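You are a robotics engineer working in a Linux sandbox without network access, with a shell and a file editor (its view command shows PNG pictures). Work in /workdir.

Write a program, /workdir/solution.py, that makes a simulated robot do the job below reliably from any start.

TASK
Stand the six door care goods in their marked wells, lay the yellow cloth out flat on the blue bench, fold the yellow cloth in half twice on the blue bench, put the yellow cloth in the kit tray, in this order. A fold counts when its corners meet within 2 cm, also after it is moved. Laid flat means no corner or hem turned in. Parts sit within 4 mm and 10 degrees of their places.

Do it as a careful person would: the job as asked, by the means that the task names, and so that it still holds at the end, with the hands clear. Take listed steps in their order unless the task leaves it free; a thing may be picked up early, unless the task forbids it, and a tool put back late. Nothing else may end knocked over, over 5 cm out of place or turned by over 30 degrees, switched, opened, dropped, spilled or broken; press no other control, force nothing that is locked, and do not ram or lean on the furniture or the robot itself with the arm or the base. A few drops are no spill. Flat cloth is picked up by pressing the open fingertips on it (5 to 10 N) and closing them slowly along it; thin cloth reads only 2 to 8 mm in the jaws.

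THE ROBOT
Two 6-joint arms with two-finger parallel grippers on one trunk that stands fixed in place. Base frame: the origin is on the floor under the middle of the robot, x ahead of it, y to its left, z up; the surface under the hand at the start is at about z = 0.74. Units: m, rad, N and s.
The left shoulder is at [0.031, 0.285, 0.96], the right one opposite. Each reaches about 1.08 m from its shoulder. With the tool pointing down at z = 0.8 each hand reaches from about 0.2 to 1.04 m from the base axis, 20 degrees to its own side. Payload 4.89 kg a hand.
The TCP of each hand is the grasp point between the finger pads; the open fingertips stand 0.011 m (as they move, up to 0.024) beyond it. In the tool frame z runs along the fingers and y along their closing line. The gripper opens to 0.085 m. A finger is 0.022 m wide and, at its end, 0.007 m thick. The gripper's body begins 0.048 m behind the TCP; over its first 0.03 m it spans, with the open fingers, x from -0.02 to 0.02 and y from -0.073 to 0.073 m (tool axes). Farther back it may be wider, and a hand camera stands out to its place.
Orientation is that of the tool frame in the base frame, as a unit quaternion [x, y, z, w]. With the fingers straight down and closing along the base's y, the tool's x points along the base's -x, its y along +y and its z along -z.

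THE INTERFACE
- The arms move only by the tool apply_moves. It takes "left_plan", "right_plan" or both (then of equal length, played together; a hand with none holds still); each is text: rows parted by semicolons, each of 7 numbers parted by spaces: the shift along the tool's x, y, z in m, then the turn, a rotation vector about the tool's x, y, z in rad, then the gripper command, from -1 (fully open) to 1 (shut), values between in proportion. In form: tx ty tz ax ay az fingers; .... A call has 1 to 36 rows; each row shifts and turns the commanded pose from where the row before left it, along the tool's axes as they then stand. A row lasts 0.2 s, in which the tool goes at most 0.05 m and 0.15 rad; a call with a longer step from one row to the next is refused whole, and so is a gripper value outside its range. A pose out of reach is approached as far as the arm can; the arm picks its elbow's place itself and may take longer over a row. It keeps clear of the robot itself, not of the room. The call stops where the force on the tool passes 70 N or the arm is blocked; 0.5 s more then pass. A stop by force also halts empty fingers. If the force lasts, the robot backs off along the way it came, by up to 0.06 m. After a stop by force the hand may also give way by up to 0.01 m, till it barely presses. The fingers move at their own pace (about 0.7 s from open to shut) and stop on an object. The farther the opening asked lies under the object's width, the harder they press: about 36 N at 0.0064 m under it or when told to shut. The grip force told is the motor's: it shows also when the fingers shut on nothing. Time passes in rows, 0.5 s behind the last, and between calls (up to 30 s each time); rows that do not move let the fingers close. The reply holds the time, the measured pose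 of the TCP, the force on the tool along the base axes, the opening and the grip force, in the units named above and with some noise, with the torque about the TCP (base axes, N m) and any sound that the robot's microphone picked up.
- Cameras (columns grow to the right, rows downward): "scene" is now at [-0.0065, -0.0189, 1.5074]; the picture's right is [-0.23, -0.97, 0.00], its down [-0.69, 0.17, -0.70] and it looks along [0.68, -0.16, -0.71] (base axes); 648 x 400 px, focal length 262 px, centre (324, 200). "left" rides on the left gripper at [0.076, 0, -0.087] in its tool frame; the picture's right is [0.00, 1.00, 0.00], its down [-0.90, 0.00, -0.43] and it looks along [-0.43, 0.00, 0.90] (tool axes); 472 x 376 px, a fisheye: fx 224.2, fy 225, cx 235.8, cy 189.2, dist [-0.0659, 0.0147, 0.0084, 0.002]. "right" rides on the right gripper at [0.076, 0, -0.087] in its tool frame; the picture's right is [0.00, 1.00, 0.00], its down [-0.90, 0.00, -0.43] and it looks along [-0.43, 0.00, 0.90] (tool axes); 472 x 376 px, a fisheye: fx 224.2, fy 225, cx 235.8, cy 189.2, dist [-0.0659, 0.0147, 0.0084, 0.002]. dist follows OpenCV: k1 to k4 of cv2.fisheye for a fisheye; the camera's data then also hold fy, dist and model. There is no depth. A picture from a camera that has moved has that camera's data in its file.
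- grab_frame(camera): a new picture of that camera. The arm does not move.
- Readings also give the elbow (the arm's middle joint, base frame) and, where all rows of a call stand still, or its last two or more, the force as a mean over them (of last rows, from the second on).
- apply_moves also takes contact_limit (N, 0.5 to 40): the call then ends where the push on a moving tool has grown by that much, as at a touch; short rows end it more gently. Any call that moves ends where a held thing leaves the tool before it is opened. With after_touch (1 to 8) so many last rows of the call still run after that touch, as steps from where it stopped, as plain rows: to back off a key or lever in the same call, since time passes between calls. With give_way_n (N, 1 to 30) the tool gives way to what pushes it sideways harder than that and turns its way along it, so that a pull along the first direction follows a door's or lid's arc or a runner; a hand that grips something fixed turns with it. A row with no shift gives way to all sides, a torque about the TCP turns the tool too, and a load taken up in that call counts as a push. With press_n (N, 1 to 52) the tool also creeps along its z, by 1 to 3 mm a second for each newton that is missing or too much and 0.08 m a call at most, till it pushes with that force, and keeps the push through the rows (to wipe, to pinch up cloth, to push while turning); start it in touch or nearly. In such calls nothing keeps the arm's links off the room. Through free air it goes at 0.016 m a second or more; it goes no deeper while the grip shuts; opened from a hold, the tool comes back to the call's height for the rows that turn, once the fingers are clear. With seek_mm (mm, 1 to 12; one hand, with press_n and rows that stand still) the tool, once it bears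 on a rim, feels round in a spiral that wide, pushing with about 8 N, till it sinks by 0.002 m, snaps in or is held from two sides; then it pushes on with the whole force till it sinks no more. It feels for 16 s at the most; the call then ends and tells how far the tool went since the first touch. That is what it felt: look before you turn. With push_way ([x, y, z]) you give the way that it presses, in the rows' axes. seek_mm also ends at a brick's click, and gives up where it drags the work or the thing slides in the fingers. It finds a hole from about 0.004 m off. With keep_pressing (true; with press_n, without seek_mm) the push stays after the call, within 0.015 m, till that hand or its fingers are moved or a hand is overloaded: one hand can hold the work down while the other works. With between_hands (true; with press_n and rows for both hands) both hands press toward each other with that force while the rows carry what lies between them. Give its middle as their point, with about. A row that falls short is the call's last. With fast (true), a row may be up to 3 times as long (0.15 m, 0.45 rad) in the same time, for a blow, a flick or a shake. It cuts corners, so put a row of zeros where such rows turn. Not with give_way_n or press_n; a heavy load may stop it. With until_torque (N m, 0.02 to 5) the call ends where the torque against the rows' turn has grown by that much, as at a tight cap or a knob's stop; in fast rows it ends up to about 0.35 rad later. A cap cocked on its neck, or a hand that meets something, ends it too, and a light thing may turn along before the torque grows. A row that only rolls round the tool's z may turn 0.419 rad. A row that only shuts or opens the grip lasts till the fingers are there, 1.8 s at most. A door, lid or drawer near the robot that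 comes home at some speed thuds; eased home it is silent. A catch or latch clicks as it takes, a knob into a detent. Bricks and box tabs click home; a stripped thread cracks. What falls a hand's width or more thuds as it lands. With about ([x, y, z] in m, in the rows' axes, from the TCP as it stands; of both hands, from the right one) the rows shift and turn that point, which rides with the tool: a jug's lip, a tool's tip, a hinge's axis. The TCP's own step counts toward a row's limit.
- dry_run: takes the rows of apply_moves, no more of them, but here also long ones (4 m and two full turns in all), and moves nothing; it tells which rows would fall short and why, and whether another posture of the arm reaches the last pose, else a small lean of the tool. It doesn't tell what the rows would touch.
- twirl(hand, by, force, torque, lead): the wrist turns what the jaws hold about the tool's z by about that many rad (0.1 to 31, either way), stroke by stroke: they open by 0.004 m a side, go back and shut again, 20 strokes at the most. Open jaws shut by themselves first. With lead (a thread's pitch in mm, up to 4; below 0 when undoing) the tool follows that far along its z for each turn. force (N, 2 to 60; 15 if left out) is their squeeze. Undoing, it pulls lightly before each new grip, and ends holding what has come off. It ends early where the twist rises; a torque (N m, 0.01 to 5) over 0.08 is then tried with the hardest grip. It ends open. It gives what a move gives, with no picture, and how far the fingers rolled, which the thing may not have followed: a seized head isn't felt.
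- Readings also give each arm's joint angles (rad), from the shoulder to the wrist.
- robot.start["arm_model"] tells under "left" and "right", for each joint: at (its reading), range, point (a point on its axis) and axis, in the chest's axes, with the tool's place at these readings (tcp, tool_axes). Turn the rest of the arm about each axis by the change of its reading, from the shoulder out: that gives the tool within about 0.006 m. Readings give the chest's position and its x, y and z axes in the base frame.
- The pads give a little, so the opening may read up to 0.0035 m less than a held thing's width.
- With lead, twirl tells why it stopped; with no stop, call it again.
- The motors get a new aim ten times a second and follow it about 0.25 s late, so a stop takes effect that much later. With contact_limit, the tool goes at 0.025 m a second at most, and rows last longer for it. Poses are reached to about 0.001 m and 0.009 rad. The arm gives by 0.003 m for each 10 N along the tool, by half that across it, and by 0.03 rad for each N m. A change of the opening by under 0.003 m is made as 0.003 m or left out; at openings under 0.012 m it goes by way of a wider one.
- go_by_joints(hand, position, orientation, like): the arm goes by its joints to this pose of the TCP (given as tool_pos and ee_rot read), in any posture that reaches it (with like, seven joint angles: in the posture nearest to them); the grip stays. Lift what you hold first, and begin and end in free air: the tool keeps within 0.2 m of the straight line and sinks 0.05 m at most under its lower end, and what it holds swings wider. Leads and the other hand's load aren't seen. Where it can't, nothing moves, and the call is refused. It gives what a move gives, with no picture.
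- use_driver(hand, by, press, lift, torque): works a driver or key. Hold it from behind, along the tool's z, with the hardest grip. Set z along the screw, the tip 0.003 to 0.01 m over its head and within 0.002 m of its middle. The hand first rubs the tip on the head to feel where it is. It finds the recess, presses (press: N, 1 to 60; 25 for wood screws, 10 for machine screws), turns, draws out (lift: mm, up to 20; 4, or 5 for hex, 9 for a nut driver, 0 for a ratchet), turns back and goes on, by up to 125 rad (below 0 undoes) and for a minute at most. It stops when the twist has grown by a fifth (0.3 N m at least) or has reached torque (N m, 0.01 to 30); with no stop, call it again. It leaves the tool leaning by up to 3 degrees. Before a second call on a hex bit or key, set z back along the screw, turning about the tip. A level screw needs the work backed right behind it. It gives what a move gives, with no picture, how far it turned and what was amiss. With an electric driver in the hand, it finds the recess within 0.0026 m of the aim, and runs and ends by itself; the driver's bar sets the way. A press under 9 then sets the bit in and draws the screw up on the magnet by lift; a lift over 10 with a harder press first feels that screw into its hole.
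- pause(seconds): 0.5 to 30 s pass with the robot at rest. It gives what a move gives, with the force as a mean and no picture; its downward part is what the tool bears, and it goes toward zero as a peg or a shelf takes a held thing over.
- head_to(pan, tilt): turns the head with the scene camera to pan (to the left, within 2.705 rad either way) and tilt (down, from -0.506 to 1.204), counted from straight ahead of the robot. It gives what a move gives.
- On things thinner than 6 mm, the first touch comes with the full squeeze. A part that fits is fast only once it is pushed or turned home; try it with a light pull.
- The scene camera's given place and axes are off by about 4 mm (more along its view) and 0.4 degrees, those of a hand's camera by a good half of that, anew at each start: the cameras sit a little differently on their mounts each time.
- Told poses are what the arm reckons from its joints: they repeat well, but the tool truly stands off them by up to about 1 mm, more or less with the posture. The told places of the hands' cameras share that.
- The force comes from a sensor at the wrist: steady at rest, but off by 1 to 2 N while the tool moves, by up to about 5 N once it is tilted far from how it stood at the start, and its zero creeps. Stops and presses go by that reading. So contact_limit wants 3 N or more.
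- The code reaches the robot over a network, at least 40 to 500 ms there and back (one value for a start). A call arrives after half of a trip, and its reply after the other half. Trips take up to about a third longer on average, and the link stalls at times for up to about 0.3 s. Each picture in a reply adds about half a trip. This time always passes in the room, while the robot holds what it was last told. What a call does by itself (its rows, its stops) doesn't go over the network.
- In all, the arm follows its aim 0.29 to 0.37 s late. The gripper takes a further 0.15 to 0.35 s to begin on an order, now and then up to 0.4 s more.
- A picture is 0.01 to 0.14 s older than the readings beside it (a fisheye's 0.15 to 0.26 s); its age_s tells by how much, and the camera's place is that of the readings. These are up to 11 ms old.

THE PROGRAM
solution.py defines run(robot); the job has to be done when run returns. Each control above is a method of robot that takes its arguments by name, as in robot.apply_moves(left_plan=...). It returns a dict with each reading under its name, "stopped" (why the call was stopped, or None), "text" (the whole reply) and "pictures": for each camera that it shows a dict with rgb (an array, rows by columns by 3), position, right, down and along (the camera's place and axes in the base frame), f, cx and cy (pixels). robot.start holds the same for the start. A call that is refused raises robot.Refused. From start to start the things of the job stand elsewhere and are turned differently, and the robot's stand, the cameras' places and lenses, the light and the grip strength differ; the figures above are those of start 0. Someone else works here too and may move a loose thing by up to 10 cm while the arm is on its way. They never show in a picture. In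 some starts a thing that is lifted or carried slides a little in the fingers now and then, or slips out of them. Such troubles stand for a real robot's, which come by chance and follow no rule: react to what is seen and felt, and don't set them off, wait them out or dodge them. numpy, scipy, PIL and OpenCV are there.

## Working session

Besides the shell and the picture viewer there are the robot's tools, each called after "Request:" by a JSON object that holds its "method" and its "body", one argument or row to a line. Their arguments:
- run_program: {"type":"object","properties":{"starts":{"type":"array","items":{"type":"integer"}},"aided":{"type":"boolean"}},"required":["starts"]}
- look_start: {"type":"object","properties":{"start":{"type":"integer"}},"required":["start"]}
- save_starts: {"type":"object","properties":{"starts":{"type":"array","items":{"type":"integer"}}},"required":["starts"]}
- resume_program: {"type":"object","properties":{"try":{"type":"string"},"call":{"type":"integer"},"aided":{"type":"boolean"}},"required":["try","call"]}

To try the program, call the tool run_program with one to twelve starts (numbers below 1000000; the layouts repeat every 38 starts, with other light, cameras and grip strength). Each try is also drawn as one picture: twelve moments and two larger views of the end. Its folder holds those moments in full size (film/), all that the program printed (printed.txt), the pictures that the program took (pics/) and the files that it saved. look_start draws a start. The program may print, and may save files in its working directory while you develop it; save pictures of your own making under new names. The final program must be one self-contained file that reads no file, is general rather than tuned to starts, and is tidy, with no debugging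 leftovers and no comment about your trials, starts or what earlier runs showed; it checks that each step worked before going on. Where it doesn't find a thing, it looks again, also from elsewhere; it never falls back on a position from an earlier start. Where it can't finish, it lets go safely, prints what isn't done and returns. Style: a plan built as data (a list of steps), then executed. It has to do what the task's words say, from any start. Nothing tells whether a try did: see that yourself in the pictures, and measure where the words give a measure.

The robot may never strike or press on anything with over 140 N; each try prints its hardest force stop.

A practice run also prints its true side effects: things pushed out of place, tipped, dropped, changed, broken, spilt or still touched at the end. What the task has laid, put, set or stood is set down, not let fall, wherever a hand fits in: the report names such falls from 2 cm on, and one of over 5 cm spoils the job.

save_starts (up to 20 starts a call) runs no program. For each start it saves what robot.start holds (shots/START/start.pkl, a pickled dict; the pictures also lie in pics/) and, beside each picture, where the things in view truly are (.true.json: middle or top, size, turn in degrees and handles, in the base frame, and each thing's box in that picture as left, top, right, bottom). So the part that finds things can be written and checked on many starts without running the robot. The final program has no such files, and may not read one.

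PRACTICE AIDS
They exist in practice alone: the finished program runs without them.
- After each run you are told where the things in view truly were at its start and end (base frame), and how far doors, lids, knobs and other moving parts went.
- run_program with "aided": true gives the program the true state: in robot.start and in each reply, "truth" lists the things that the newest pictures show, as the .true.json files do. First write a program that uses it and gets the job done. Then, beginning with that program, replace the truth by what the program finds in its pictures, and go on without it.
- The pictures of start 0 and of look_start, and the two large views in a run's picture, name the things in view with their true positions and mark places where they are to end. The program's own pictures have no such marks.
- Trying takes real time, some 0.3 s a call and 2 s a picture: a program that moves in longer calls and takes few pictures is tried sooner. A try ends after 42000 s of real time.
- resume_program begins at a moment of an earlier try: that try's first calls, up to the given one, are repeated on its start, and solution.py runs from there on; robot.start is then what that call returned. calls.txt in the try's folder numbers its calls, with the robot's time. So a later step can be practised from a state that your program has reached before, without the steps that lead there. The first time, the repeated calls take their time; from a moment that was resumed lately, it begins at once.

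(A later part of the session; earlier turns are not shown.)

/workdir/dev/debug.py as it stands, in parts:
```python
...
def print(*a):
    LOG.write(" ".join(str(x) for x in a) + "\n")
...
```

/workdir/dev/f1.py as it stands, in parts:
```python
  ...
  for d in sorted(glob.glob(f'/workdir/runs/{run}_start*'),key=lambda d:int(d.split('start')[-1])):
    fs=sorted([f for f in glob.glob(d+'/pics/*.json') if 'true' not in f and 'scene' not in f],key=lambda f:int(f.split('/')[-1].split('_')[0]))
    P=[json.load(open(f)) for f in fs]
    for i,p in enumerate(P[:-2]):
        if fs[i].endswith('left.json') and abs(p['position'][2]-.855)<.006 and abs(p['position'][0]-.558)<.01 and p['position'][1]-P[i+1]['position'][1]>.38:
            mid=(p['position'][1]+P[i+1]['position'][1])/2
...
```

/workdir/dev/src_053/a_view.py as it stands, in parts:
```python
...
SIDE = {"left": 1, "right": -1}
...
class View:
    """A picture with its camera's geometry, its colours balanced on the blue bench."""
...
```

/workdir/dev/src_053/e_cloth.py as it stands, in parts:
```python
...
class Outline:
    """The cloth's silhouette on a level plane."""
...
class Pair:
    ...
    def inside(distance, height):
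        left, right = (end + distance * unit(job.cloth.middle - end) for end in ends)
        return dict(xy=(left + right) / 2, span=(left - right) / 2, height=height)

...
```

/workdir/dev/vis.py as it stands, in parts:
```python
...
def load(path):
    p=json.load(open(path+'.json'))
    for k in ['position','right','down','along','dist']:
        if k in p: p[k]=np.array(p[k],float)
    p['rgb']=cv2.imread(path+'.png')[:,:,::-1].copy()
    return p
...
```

View /workdir/pics/m053.png

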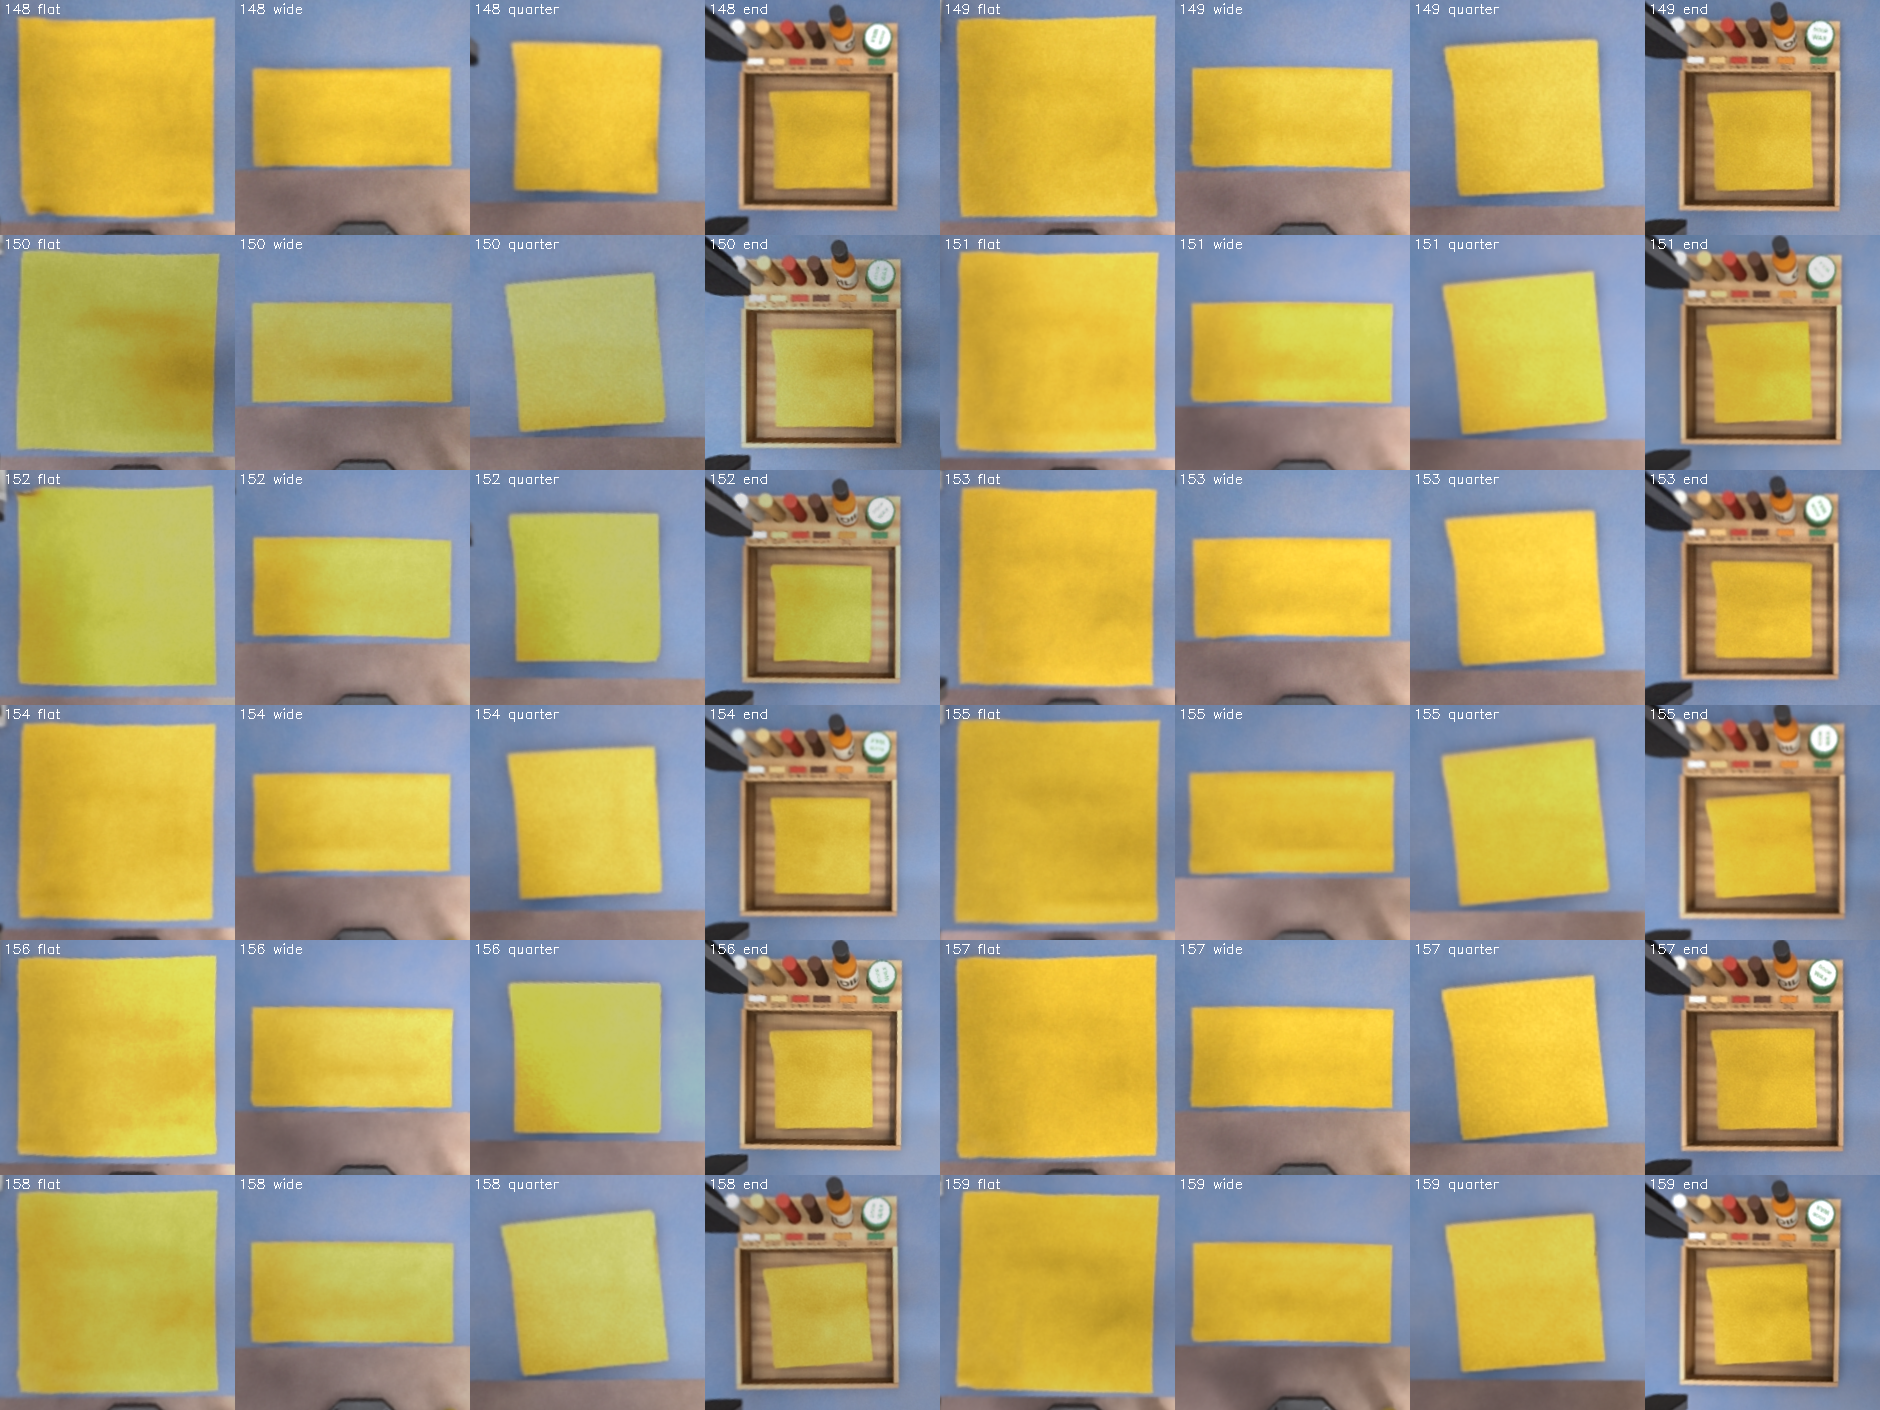

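```bash
cd /workdir && export OMP_NUM_THREADS=1 && cat dev/seq.py && python dev/seq.py 053 148 8 && cp pics/m.png pics/s148.png && python dev/seq.py 053 152 6 && cp pics/m.png pics/s152.png; grep -n "83 N\|passed its limit" runs/053_start148/calls.txt | cut -c1-300
```

```text
# seq.py RUN START per [from to]: top views of all survey pictures of an unaided run -> pics/m.png
import sys,glob,json,numpy as np,cv2
sys.path.insert(0,'/workdir'); import solution as S
run,s,per=sys.argv[1],sys.argv[2],int(sys.argv[3]); lo,hi=map(int,sys.argv[4:6]) if len(sys.argv)>4 else (0,9999); ims=[]
for f in sorted(glob.glob(f'/workdir/runs/{run}_start{s}/pics/*_right.json'),key=lambda f:int(f.split('/')[-1].split('_')[0])):
    p=json.load(open(f)); z=p['position'][2]; n=int(f.split('/')[-1].split('_')[0])
    if not lo<=n<=hi or abs(p['right'][0]+1)>.02 or not (abs(z-1.117)<.006 or abs(z-1.027)<.004 or abs(z-1.067)<.004): continue
    p['rgb']=cv2.imread(f[:-4]+'png')[...,::-1]; v=S.View(p)
    try: o=S.Outline(v,.742,least=.08)
    except S.Trouble: continue
    im=np.clip(v.sample(S.grid(.55,.97,-.30,.12,.742,.00175)),0,255).astype(np.uint8)[::-1,::-1,::-1][:240,:240].copy()
    kind='heap' if o.is_heap() else 'side' if o.has_side_turned_in() else 'draw'
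    cv2.putText(im,f'{n} {o.shape(1.5)} {o.area:.2f} {kind}',(3,13),0,.45,(255,255,255),1); ims.append(im)
while len(ims)%per: ims.append(0*ims[0])
cv2.imwrite('/workdir/pics/m.png',np.vstack([np.hstack(ims[i:i+per]) for i in range(0,len(ims),per)]))
```

View /workdir/pics/s148.png

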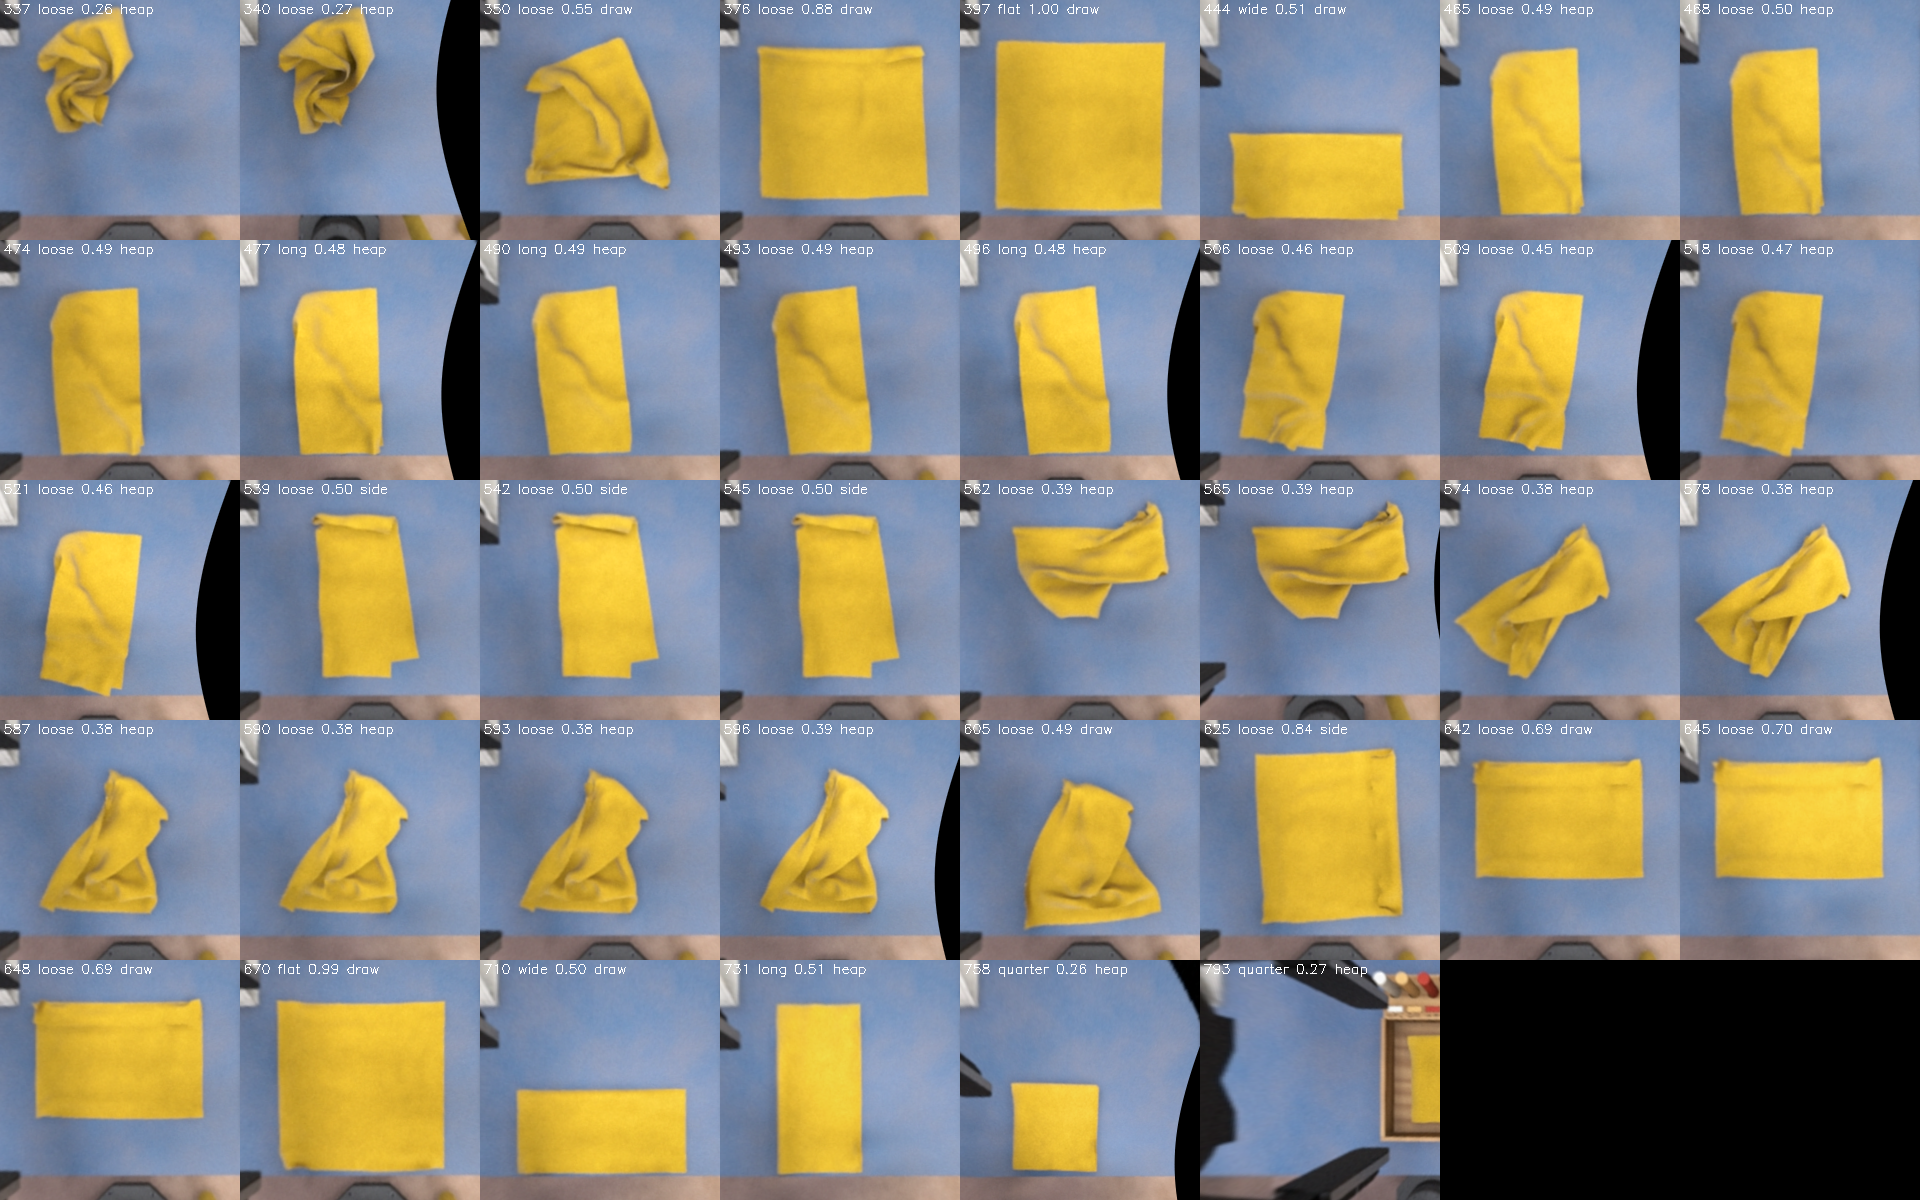

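View /workdir/pics/s152.png

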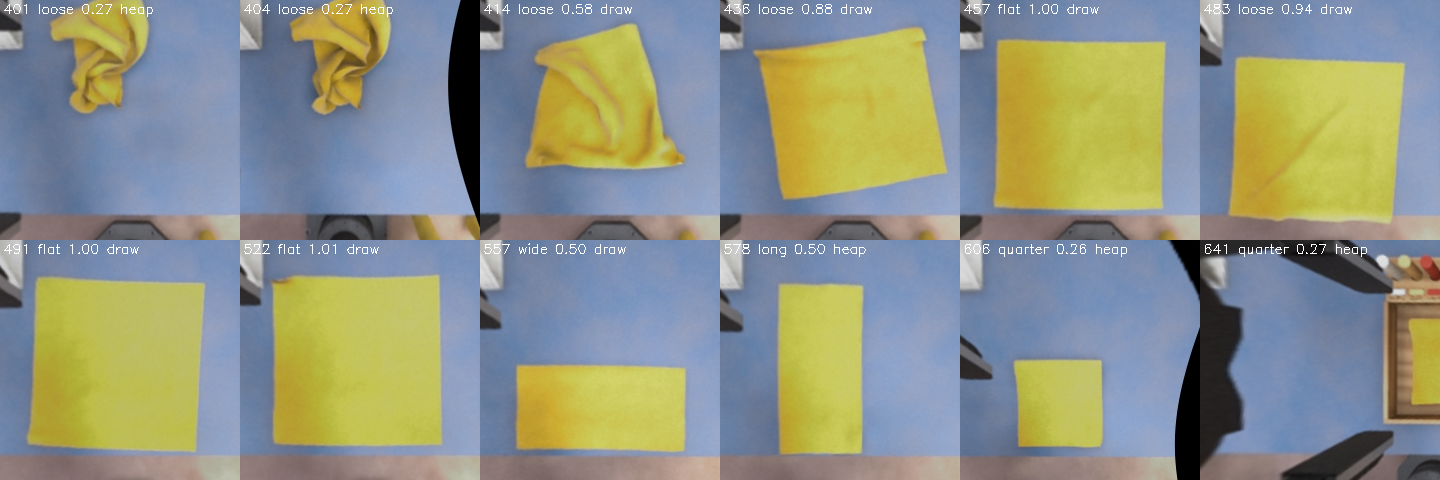

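```bash
cd /workdir && ls runs/053_start148/pics/*.png | awk -F/ '{print $NF}' | sort -n | awk -F_ '$1>=395 && $1<=468' | tr '\n' ' '; echo; cat dev/raw.py; cat dev/shift.py; sed -n 1,3p runs/053_start148/calls.txt | cut -c1-250; grep -c . runs/053_start148/calls.txt
```

```text
397_right.png 400_left.png 402_right.png 427_left.png 429_right.png 432_left.png 434_right.png 444_right.png 465_right.png 468_right.png 
import sys,pickle,glob,numpy as np,cv2
# raw.py scale per file... : montage of raw pictures (pkl or png) -> pics/m.png
s=float(sys.argv[1]); per=int(sys.argv[2]); ims=[]
for f in sys.argv[3:]:
    im=pickle.load(open(f,'rb'))['rgb'][...,:3][...,::-1].copy() if f.endswith('pkl') else cv2.imread(f)
    im=cv2.resize(im,(int(472*s),int(376*s)),interpolation=cv2.INTER_AREA if s<1 else cv2.INTER_CUBIC)
    cv2.putText(im,f.split('start')[-1][:28],(3,14),0,.45,(0,255,255),1); ims.append(im)
while len(ims)%per: ims.append(0*ims[0])
cv2.imwrite('/workdir/pics/m.png',np.vstack([np.hstack(ims[i:i+per]) for i in range(0,len(ims),per)]))
import sys,glob,pickle,numpy as np
sys.path.insert(0,'/workdir/dev'); from ld import source
S=type('S',(),source('a_view','b_rig','c_find','d_goods','e_cloth'))
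for run in sys.argv[1:]:
  for d in sorted(glob.glob(f'/workdir/runs/{run}_start*'),key=lambda d:int(d.split('start')[-1])):
   for fl,fr in zip(*[sorted(glob.glob(f'{d}/d*_gfar_{h}.pkl')) for h in S.HANDS]):
    out=[];tr=[]
    for hand,f in zip(S.HANDS,(fl,fr)):
        p=pickle.load(open(f,'rb')); v=S.View(p,p['mount']); x,y,z=p['now'][hand+'_tool_pos']; sg=S.SIDE[hand]
        K=np.array([t for t in p['truth'] if t['name']=='yellow cloth'][0]['own_corners']); k=np.argmax(K[:,0]+sg*K[:,1]); tr.append(sg*(K[k,1]-y)*1000)
        row=[]
        for a,b,zz in ((.035,.015,.012),(.05,.02,.02),(.08,.04,.035)):
            try:
                o=S.Outline(v,z-.024-zz,(x-a,x-b,y-.06,y+.06),least=.001); m=abs(o.inside[:,0]-(x-(a+b)/2))<.003
                row.append(sg*(o.inside[m,1]-y).reshape(-1,1)[:,0].__mul__(1).astype(float)[np.argmax(sg*o.inside[m,1])]*1000)
            except Exception as e: row.append(np.nan)
        out.append(row)
    o=np.array(out)
    print(d.split('/')[-1],'true L %3.0f R %3.0f e %5.1f |'%(*tr,(tr[0]-tr[1])/2),' | '.join('L %3.0f R %3.0f e %5.1f'%(l,r,(l-r)/2) for l,r in o.T))
1 1.7 s apply_moves
2 2.9 s pause
3 3.0 s grab_frame
732
```

```bash
cd /workdir && P=runs/053_start148/pics && python dev/raw.py 1.0 4 $P/400_left.png $P/402_right.png $P/427_left.png $P/429_right.png $P/432_left.png $P/434_right.png $P/444_right.png $P/465_right.png; sed -n 365,412p runs/053_start148/calls.txt | cut -c1-120 | tr '\n' '|'
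```

```text
365 667.9 s apply_moves|366 669.7 s apply_moves|367 671.5 s apply_moves|368 674.0 s apply_moves|369 675.6 s apply_moves|370 677.7 s apply_moves|371 680.1 s apply_moves|372 682.1 s apply_moves|373 683.8 s apply_moves|374 685.6 s apply_moves|375 688.4 s apply_moves|376 692.7 s apply_moves|377 694.5 s apply_moves|378 695.6 s pause|379 695.7 s grab_frame|380 696.9 s pause|381 697.1 s grab_frame|382 700.9 s apply_moves|383 702.0 s pause|384 702.2 s grab_frame|385 703.4 s pause|386 703.5 s grab_frame|387 705.6 s apply_moves|388 707.5 s apply_moves|389 709.1 s apply_moves|390 710.8 s apply_moves|391 712.2 s apply_moves|392 714.8 s apply_moves|393 717.1 s apply_moves|394 718.3 s pause|395 718.4 s grab_frame|396 721.4 s apply_moves|397 722.8 s apply_moves|398 724.1 s apply_moves|399 725.5 s apply_moves|400 726.8 s apply_moves|401 734.4 s apply_moves|402 735.9 s apply_moves|403 738.1 s apply_moves|404 740.5 s apply_moves|405 742.6 s apply_moves|406 745.0 s apply_moves|407 749.5 s apply_moves|408 752.7 s apply_moves|409 754.4 s apply_moves|410 756.0 s apply_moves|411 757.6 s apply_moves|412 761.7 s apply_moves|
```

View /workdir/pics/m.png

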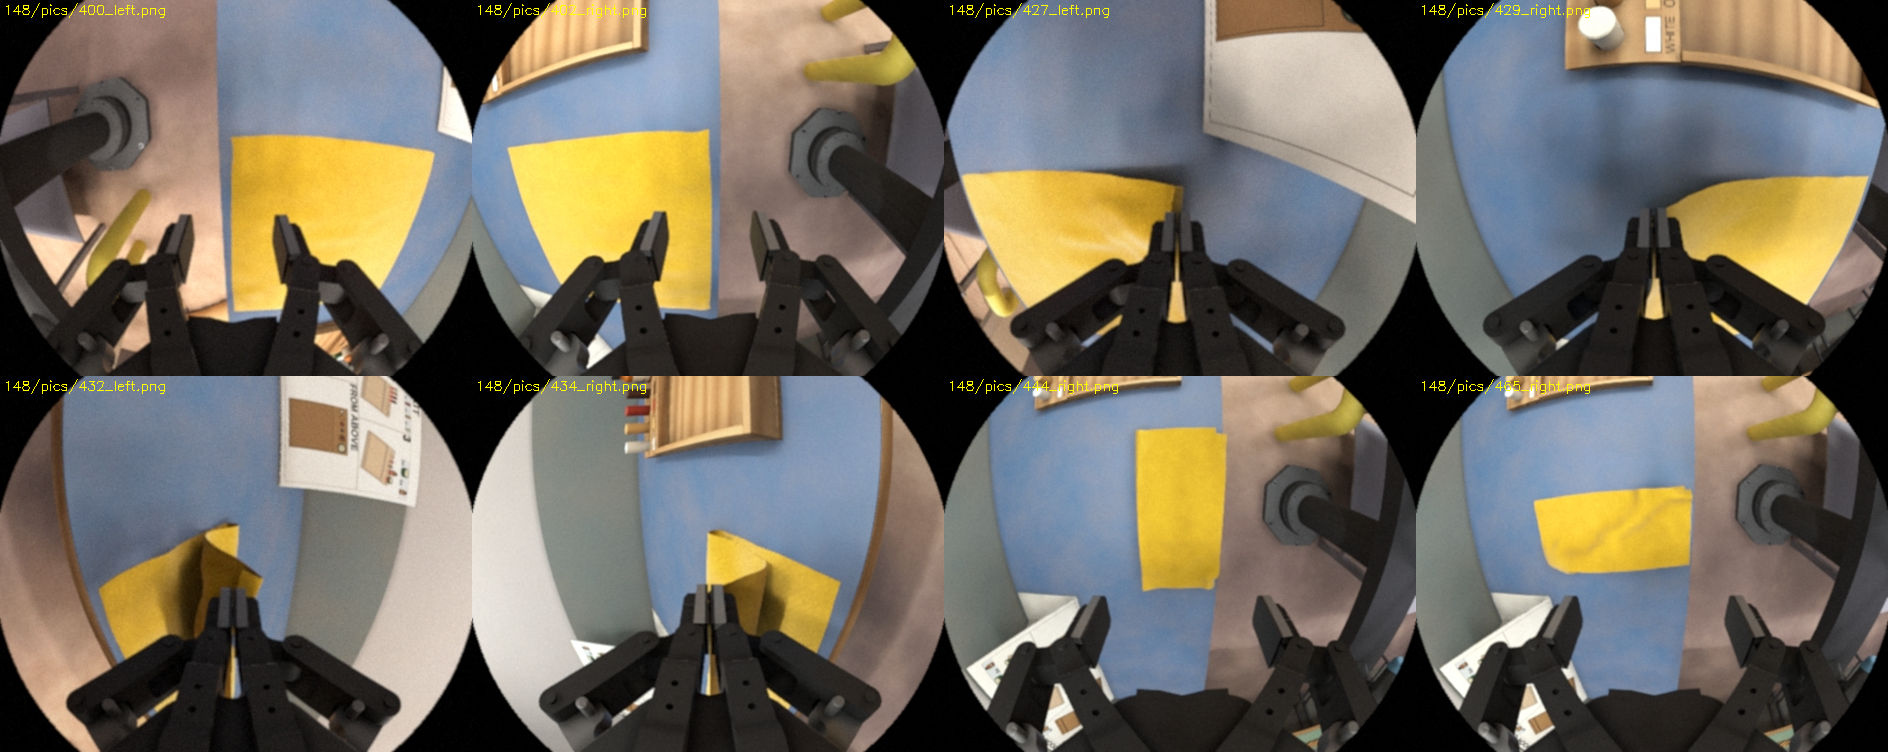

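```bash
cd /workdir && export OMP_NUM_THREADS=1 && cat dev/scoop2.py; cat dev/exp33.py; python dev/scoop2.py 051 2>&1 | cut -c1-200; python dev/scoop2.py 052 2>&1 | cut -c1-200 | head -50
```

```text
import sys,glob,re,numpy as np
# scoop2.py RUN... : every scoop: near corners after the drag (x from the edge, z), in the jaws (behind tip, outboard)
for run in sys.argv[1:]:
  for d in sorted(glob.glob(f'/workdir/runs/{run}_start*'),key=lambda d:int(d.split('start')[-1])):
    L=open(d+'/log.txt').read().split('\n'); out=[]; D=None; stage=None; last=None; top=0
    for i,l in enumerate(L):
        if l.startswith('== '): stage=l[3:]
        if l.startswith('  t=') and ' r [' in l and ' l [' in l: last=l
        m=re.match(r'CLOTH (\S+) (\[\[.*\]\]) (\S+) (\S+)',l)
        if not m: continue
        K=np.array(eval(m[2]))*1000
        if m[1]=='gdrag': D=K
        elif m[1]=='gbit' and (stage[:2] in('g','g0','g1','g2','g3','g4','g5') or stage=='gf1'):
            w=re.findall(r'\[([^\]]*)\] e\S+ w=(\S+)',last); s=f'{stage:3} top{top:3.0f}'
            for side,sy in((0,1),(1,-1)):
                k=np.argmax(-D[:,0]+sy*D[:,1]); tcp=np.array(w[side][0].split(),float)*1000
                s+=f" {'LR'[side]}({D[k,0]-590:3.0f},{D[k,2]-741:3.0f})>({K[k,0]-tcp[0]:3.0f},{sy*(K[k,1]-tcp[1]):3.0f},w{float(w[side][1])*1e4:2.0f})"
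            out.append(s)
        elif D is None or m[1] not in('gup','gfar'): top=float(m[3])*1000-741
    print(run,d.split('start')[-1],' | '.join(out))


FORCED = []
def FORCE(job, shift):
    if not FORCED:
        FORCED.append(1); print("FORCED redraw" if abs(shift) <= 0.0065 else "NATURAL redraw")
        return 0.02
    return shift
del PLAN[1:8]
051 762 g   top 25 L( -4,-31)>( 23,  6,w19) R( -3, -8)>( 36, 17,w19) | g   top 19 L(-17, -3)>( 13, 16,w16) R(-13, -8)>( 13, 16,w16) | gf1 top  4 L(-12, -9)>( 13, 11,w16) R(-15, -8)>( 12, 14,w16)
051 764 g   top 26 L(  1,-37)>( 29, 28,w20) R(-24,-28)>(  6, 25,w17) | g   top 22 L(-19, -7)>( 10, 17,w17) R(-13, -8)>( 13, 16,w17) | gf1 top  5 L(-10,-16)>(  7, 14,w17) R(-18, -5)>( 10, 15,w17)
051 765 g   top 38 L( -1,-11)>( 39, 20,w16) R( -7, -8)>( 33, 28,w20) | g   top  7 L(-14,  1)>( 15, 15,w16) R(-17, -8)>( 11, 15,w16) | gf1 top  4 L(-10,-16)>(  8, 15,w16) R(-16,-10)>( 10, 12,w16)
051 766 g   top 36 L( -9,-62)>( 28, 33,w17) R(-16,-20)>( 13, 32,w 0) | g   top 21 L(  6,-91)>( 24, 17,w20) R(-16,-41)>(  2, 12,w17) | g   top 25 L(-19, -5)>( 10, 16,w17) R(-17, -8)>( 11, 18,w17) | gf1
051 768 g   top 27 L(  7,-37)>( 19, 21,w16) R( -8,-16)>( 28, 38,w21) | g   top 18 L(-17, -7)>( 12, 14,w16) R(-15, -8)>( 13, 19,w16) | gf1 top  6 L(-15,-12)>( 10, 14,w16) R(-12,-10)>( 11, 18,w16)
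051 770 g   top 34 L(  7,  1)>( 44, 22,w16) R( -9,  4)>( 30, 25,w16) | g   top  6 L(-11, -1)>( 18, 17,w16) R(-14, -7)>( 14, 14,w16) | gf1 top  4 L( -8,-16)>( 10, 13,w16) R(-14,-11)>( 11, 17,w16)
051 772 g   top 40 L(  4,-54)>( 23,  8,w21) R(-11,-41)>( 25, 32,w21) | g   top 13 L(-18, -6)>( 11, 15,w15) R(-13, -8)>( 13, 18,w15) | gf1 top  4 L(-13,-11)>( 12,  9,w15) R(-15, -5)>( 14, 18,w15)
051 773 g   top 35 L( 11,-51)>( 22, 48,w16) R(  8,-50)>( 24, 19,w20) | g   top 15 L(-18, -4)>( 11, 17,w16) R(-16, -8)>( 10, 16,w16) | gf1 top  3 L(-16, -9)>( 10, 16,w16) R(-15,-10)>( 10, 14,w16)
051 781 g   top 32 L(-19,-15)>(  5, 15,w16) R( -7, -2)>( 28, 31,w16) | g   top 11 L(-16, -3)>( 13, 15,w16) R(-14, -8)>( 13, 17,w16) | gf1 top  4 L(-14,-11)>(  9, 15,w16) R(-16, -9)>( 11, 16,w16)
051 787 g   top 33 L( -2, -3)>( 31, 21,w19) R(-17,-10)>( 23, 37,w16) | g   top 17 L(-16, -3)>( 13, 16,w16) R(-13, -6)>( 13, 16,w16) | gf1 top  4 L( -7,-16)>( 23, 26,w16) R(-17, -9)>( -2,-10,w16)
051 794 g   top 39 L( -2,-12)>( 16, 26,w20) R(-18,  4)>( 34, 22,w16) | g   top 11 L(-13, -3)>( 15, 14,w16) R(-14, -7)>( 13, 15,w16) | gf1 top  5 L( -3,-14)>( 15, 15,w16) R(-14,-10)>( 10, 14,w16)
051 796 g   top 37 L( -8, -6)>( 29, 17,w14) R(-18,  1)>( 23, 28,w22) | g   top 18 L(-19,-10)>(  8, 13,w14) R(-12, -8)>( 13, 13,w14) | gf1 top  6 L( -8,-15)>(  9, 15,w14) R(-16, -6)>( 11, 16,w14)
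052 764 g   top 27 L(-15,-24)>( -0, 10,w17) R(-17, -1)>( 21, 30,w20) | g   top 14 L(-19, -7)>(  9, 14,w17) R(-11, -8)>( 14, 16,w17) | gf1 top  3 L(-11,-13)>( 12, 12,w17) R(-13, -8)>( 15, 17,w17) | gf1
052 765 g   top 38 L( -2, -7)>( 40, 26,w16) R( -6,-17)>( 30, 25,w20) | g   top  7 L(-13,  2)>( 16, 17,w16) R(-17, -7)>( 10, 14,w16) | gf1 top  4 L(-10,-17)>(  6, 13,w16) R(-16,-13)>(  9, 18,w16) | gf1
052 770 g   top 30 L( -2,-38)>( 30, 11,w21) R(-13, -1)>( 36, 13,w21) | g   top 18 L(-18, -4)>( 11, 14,w16) R(-13, -7)>( 15, 17,w16) | gf1 top  4 L( -9,-15)>( 11, 13,w16) R(-13,-10)>( 13, 16,w16) | gf1
052 773 g   top 42 L(  9,-46)>( 23, 40,w20) R( -4, -2)>( 27, 32,w20) | g   top 21 L(-19, -9)>(  9, 14,w16) R(-14, -8)>( 13, 15,w16) | gf1 top  3 L(-15,-14)>(  7, 15,w16) R(-16, -9)>( 11, 14,w16) | gf1
052 787 g   top 30 L(-10, -7)>( 12, 15,w19) R(-15,-13)>(  5, 26,w24) | g   top 23 L(-19, -5)>( 11, 13,w16) R(-12, -3)>( 15, 16,w16) | gf1 top  4 L( -9,-15)>( 28, 12,w16) R(-15, -7)>( 11, 13,w16) | gf1
052 789 g   top 40 L( -3,-36)>( 14, 10,w20) R(-11,-29)>( 31, 24,w20) | g   top 13 L(-18, -5)>( 10, 15,w16) R(-14, -8)>( 12, 17,w16) | gf1 top  3 L( -6,-16)>( 16, 16,w16) R(-14,-11)>( 11, 18,w16) | gf1
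052 791 g   top 41 L( -5,-34)>( 10, 22,w20) R( -3, -2)>( 29, 27,w24) | g   top 16 L(-17, -4)>( 13, 17,w15) R(-16, -6)>( 15, 20,w15) | gf1 top  6 L( -7,-16)>( 15, 18,w15) R(-17, -8)>( 11, 14,w15) | gf1
052 794 g   top 41 L( -1, -8)>( 20, 23,w20) R(-22,  0)>(  3, 26,w20) | g   top 31 L(-14, -3)>( 16, 13,w16) R(-16, -8)>( 12, 17,w16) | gf1 top  5 L( -6,-15)>( 20, 12,w 0) R(-14,-11)>( 11, 13,w16) | gf1
052 825 g   top 27 L( 15,-52)>( 27, 14,w19) R( -8,-33)>( 20, 19,w29) | g   top 22 L(-21,-10)>(  7, 15,w16) R(-16, -8)>( 10, 14,w16) | gf1 top  4 L(-11,-14)>(  9, 12,w16) R(-19, -7)>(  8, 15,w16) | gf1
052 827 g   top 39 L(-14,-28)>( -5, 15,w15) R( -6, -9)>( 38, 29,w15) | g   top 10 L(-18, -6)>( 11, 17,w15) R(-17, -8)>( 10, 16,w15) | gf1 top  3 L( -8,-14)>( 11, 13,w15) R(-14,-13)>(  8, 16,w15) | gf1
052 834 g   top 34 L( -9,-35)>( 20, 12,w16) R(-11, -2)>( 30, 28,w19) | g   top 14 L(-17, -4)>( 13, 16,w16) R(-15, -6)>( 13, 16,w16) | gf1 top  4 L( -8,-14)>( 11,  7,w16) R(-13, -6)>( 15, 18,w16) | gf1
052 863 g   top 30 L( -8,-27)>(  1,  7,w17) R(-15,-14)>( 18, 34,w20) | g   top 22 L(-19, -5)>( 10, 17,w17) R(-16, -7)>( 12, 14,w17) | gf1 top  4 L(-11,-14)>( 10, 20,w17) R(-17, -7)>( 12, 13,w17) | gf1
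```

```bash
cd /workdir && for d in runs/052_start*; do echo "$d $(grep SHIFT $d/printed.txt | tr '\n' ' ')"; done; cat dev/debug.py
```

```text
runs/052_start764 
runs/052_start765 
runs/052_start770 
runs/052_start773 
runs/052_start787 
runs/052_start789 
runs/052_start791 
runs/052_start794 
runs/052_start825 
runs/052_start827 
runs/052_start834 
runs/052_start863 


# ---- debugging layer ----
import pickle, time, traceback
LOG = open("log.txt", "w", buffering=1)
def print(*a):
    LOG.write(" ".join(str(x) for x in a) + "\n")
np.set_printoptions(precision=4, suppress=True, linewidth=200)
TAG = ["look"]; COUNT = [0]; TRUTH = [None]; KNOWN = {}
_play = Rig.play
def play(self, tracks, options):
    t = time.time()
    try:
        return _play(self, tracks, options)
    finally:
        extra = {k: v for k, v in self.now.items() if ("reach" in k or k == "stopped" or "sound" in k or "heard" in k) and v}
        print(f"  t={self.now['t']:.1f}", *[f"{h[0]} {self.pose(h)[0]} e{np.linalg.norm(self.pose(h)[0] - tracks[h][-1][0]) * 1000:.1f} w={self.width(h):.4f} g={self.now[h + '_grasp_force']} F={self.now[h + '_force']}" for h in tracks], options or "", str(extra)[:260] if extra else "", f"({time.time() - t:.0f}s)")
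Rig.play = play
_look = Rig.look
class Tap:
    def __init__(self, robot): self.robot = robot
    def __getattr__(self, k): return getattr(self.robot, k)
    def grab_frame(self, camera):
        r = self.robot.grab_frame(camera=camera)
        TRUTH[0] = r.get("truth"); COUNT[0] += 1
        pickle.dump(dict(r["pictures"][camera], truth=TRUTH[0], mount=RIG[0].mount[camera], now={k: v for k, v in RIG[0].now.items() if k not in ("pictures", "arm_model")}), open(f"d{COUNT[0]:03d}_{TAG[0]}_{camera}.pkl", "wb"))
        for c in TRUTH[0] or []:
            if "centre" in c:
                old = KNOWN.get(c["name"]); KNOWN[c["name"]] = c
                if c["name"] != "yellow cloth" and (old is None or np.linalg.norm(np.subtract(old["centre"], c["centre"])) > 0.0015 or old["tilt"] != c["tilt"]):
                    print("THING", TAG[0], c["name"], c["centre"], "yaw", c["yaw"], "tilt", c["tilt"])
            if c["name"] == "yellow cloth":
                print("CLOTH", TAG[0], c["own_corners"], c["top_z"], c["lies_open"])
        return r
RIG = [None]
_init = Rig.__init__
def init(self, robot):
    RIG[0] = self
    _init(self, Tap(robot)); self.mount['scene'] = np.zeros(6)
    for h in HANDS:
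        w = self.now[h + "_grip_width"]
        self.gap[h] = OPEN if w > 0.08 else 0.0 if w < 0.01 else w
Rig.__init__ = init
def tag(t):
    TAG[0] = t
    print("==", t)
def slide(rig, y0, y1):
    R = upright(np.pi / 2)
    rig.move({"right": [(np.array([0.6635, y0, 0.87]), R, 0.03), (np.array([0.6635, y0, 0.777]),)]})
    rig.set_gap(["right"], 0.0)
    rig.move({"right": [(np.array([0.6635, y1, 0.777]),)]}, speed=0.06)
    rig.set_gap(["right"], 0.03)
    rig.move({"right": [(np.array([0.6635, y1, 0.87]),)]})
def DEV(t):
    old = TAG[0]; TAG[0] = t
    for cam in DEVCAMS: RIG[0].look(cam)
    TAG[0] = old
DEVCAMS = ["right"]
def show(c):
    print("OUTLINE area", round(c.area, 3), "len", c.lengths, "blunt", c.blunt, "waves", np.array(c.waves), "corners", np.round(c.corners, 3).tolist())
    return c
_perform = perform
def perform(job, step):
    done = _perform(job, step)
    if not done and step.act is stand_next_good:
        print("GIVEUP", job.good.name); job.waiting.remove(job.good); return True
    return done
if "run" in globals():
    _run = run
    def run(robot):
        try:
            _run(robot)
            tag("final"); RIG[0].look("scene"); print("END t", RIG[0].now["t"])
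        except Exception:
            print(traceback.format_exc())
ALWAYS = False
def PEEK(t):
    if TAG[0] == "gf1":
        old = TAG[0]; TAG[0] = t
        for cam in HANDS: RIG[0].look(cam)
        TAG[0] = old
def FORCE(job, shift): return shift
```

```bash
cd /workdir && export OMP_NUM_THREADS=1 && cat > dev/edges.py <<'E'
# edges.py : each side edge at the first fold's far point, in several windows behind the fingers (mm outboard of the TCP)
import sys,glob,json,pickle,numpy as np,cv2
sys.path.insert(0,'/workdir'); import solution as S
def meas(v,hand,x,y):
    sg=S.SIDE[hand]; row=[]
    for a,b,z in ((.045,.025,.018),(.026,.014,.03),(.018,.008,.04)):
        try: row.append(1000*(max(sg*S.Outline(v,S.BENCH+z,(x-a,x-b,y+sg*.015-.07,y+sg*.015+.07),.0003).inside[:,1])-sg*y))
        except Exception: row.append(np.nan)
    return row
def tcp(p):
    right,down,along=(np.array(p[k]) for k in('right','down','along'))
    tx=-.9*down-.43*along; tz=-.43*down+.9*along
    return np.array(p['position'])-.076*tx/np.linalg.norm(tx)+.087*tz/np.linalg.norm(tz)
def line(name,ps):
    o=[meas(S.View(p),h,*tcp(p)[:2]) for h,p in zip(S.HANDS,ps)]
    print(name,' | '.join('L %3.0f R %3.0f'%(l,r) for l,r in zip(*o)))
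    return [p['rgb'][130:250,146:326,:3] for p in ps]
ims=[]
for run in sys.argv[1:]:
  for d in sorted(glob.glob(f'/workdir/runs/{run}_start*'),key=lambda d:int(d.split('start')[-1])):
    fs=sorted([f for f in glob.glob(d+'/pics/*.json') if 'true' not in f and 'scene' not in f],key=lambda f:int(f.split('/')[-1].split('_')[0]))
    P=[json.load(open(f)) for f in fs]
    for i,p in enumerate(P[:-1]):
        t=tcp(p); u=tcp(P[i+1])
        if fs[i].endswith('left.json') and fs[i+1].endswith('right.json') and t[0]>.85 and abs(t[2]-.814)<.004 and abs(u[2]-.814)<.004 and t[1]-u[1]>.24:
            for j in (0,1): P[i+j]['rgb']=cv2.imread(fs[i+j][:-4]+'png')[...,::-1]
            im=np.hstack(line(f"{run} {d.split('start')[-1]}",P[i:i+2]))[...,::-1].copy()
            cv2.putText(im,f"{run} {d.split('start')[-1]}",(3,13),0,.45,(255,255,255),1); ims.append(im)
while len(ims)%5: ims.append(0*ims[0])
cv2.imwrite('/workdir/pics/m.png',np.vstack([np.hstack(ims[i:i+5]) for i in range(0,len(ims),5)]))
E
python dev/edges.py 051 052 053
```

```text
051 762 L  17 R  18 | L nan R nan | L nan R nan
051 764 L  20 R  19 | L nan R nan | L nan R nan
051 765 L  21 R  20 | L nan R nan | L nan R nan
051 766 L  17 R  20 | L nan R nan | L nan R nan
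051 768 L  17 R  23 | L nan R nan | L nan R nan
051 770 L  18 R  20 | L nan R nan | L nan R nan
051 772 L  17 R  21 | L nan R nan | L nan R nan
051 773 L  17 R  20 | L nan R nan | L nan R nan
051 781 L  19 R  19 | L nan R nan | L nan R nan
051 787 L  25 R  -3 | L nan R nan | L nan R nan
051 794 L  20 R  22 | L nan R nan | L nan R nan
051 796 L  17 R  18 | L nan R nan | L nan R nan
052 764 L  17 R  21 | L nan R nan | L nan R nan
052 764 L  21 R  20 | L nan R nan | L nan R nan
052 765 L  23 R  16 | L nan R nan | L nan R nan
052 765 L  22 R  20 | L nan R nan | L nan R nan
052 770 L  16 R  21 | L nan R nan | L nan R nan
052 770 L  21 R  18 | L nan R nan | L nan R nan
052 773 L  16 R  20 | L nan R nan | L nan R nan
052 773 L  21 R  20 | L nan R nan | L nan R nan
052 787 L  11 R  19 | L nan R nan | L nan R nan
052 787 L  15 R  20 | L nan R nan | L nan R nan
052 789 L  18 R  22 | L nan R nan | L nan R nan
052 789 L  19 R  22 | L nan R nan | L nan R nan
052 791 L  21 R  19 | L nan R nan | L nan R nan
052 791 L  23 R  18 | L nan R nan | L nan R nan
052 794 L  26 R  12 | L nan R nan | L nan R nan
052 794 L  20 R  22 | L nan R nan | L nan R nan
052 825 L  20 R  18 | L nan R nan | L nan R nan
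052 825 L  23 R  18 | L nan R nan | L nan R nan
052 827 L  20 R  19 | L nan R nan | L nan R nan
052 827 L  23 R  17 | L nan R nan | L nan R nan
052 834 L  12 R  21 | L nan R nan | L nan R nan
052 834 L  19 R  12 | L nan R nan | L nan R nan
052 863 L  20 R  17 | L nan R nan | L nan R nan
052 863 L  20 R  17 | L nan R nan | L nan R nan
053 148 L  18 R   9 | L nan R nan | L nan R nan
053 148 L  13 R  20 | L nan R nan | L nan R nan
053 149 L  20 R  17 | L nan R nan | L nan R nan
053 150 L  13 R  19 | L nan R nan | L nan R nan
053 151 L  18 R  20 | L nan R nan | L nan R nan
053 152 L  26 R   7 | L nan R nan | L nan R nan
053 152 L  20 R  19 | L nan R nan | L nan R nan
053 153 L  16 R  22 | L nan R nan | L nan R nan
053 154 L  17 R  21 | L nan R nan | L nan R nan
053 155 L  21 R  24 | L nan R nan | L nan R nan
053 156 L  19 R  19 | L nan R nan | L nan R nan
053 157 L  22 R  15 | L nan R nan | L nan R nan
053 158 L  15 R  19 | L nan R nan | L nan R nan
053 159 L  19 R  18 | L nan R nan | L nan R nan
```

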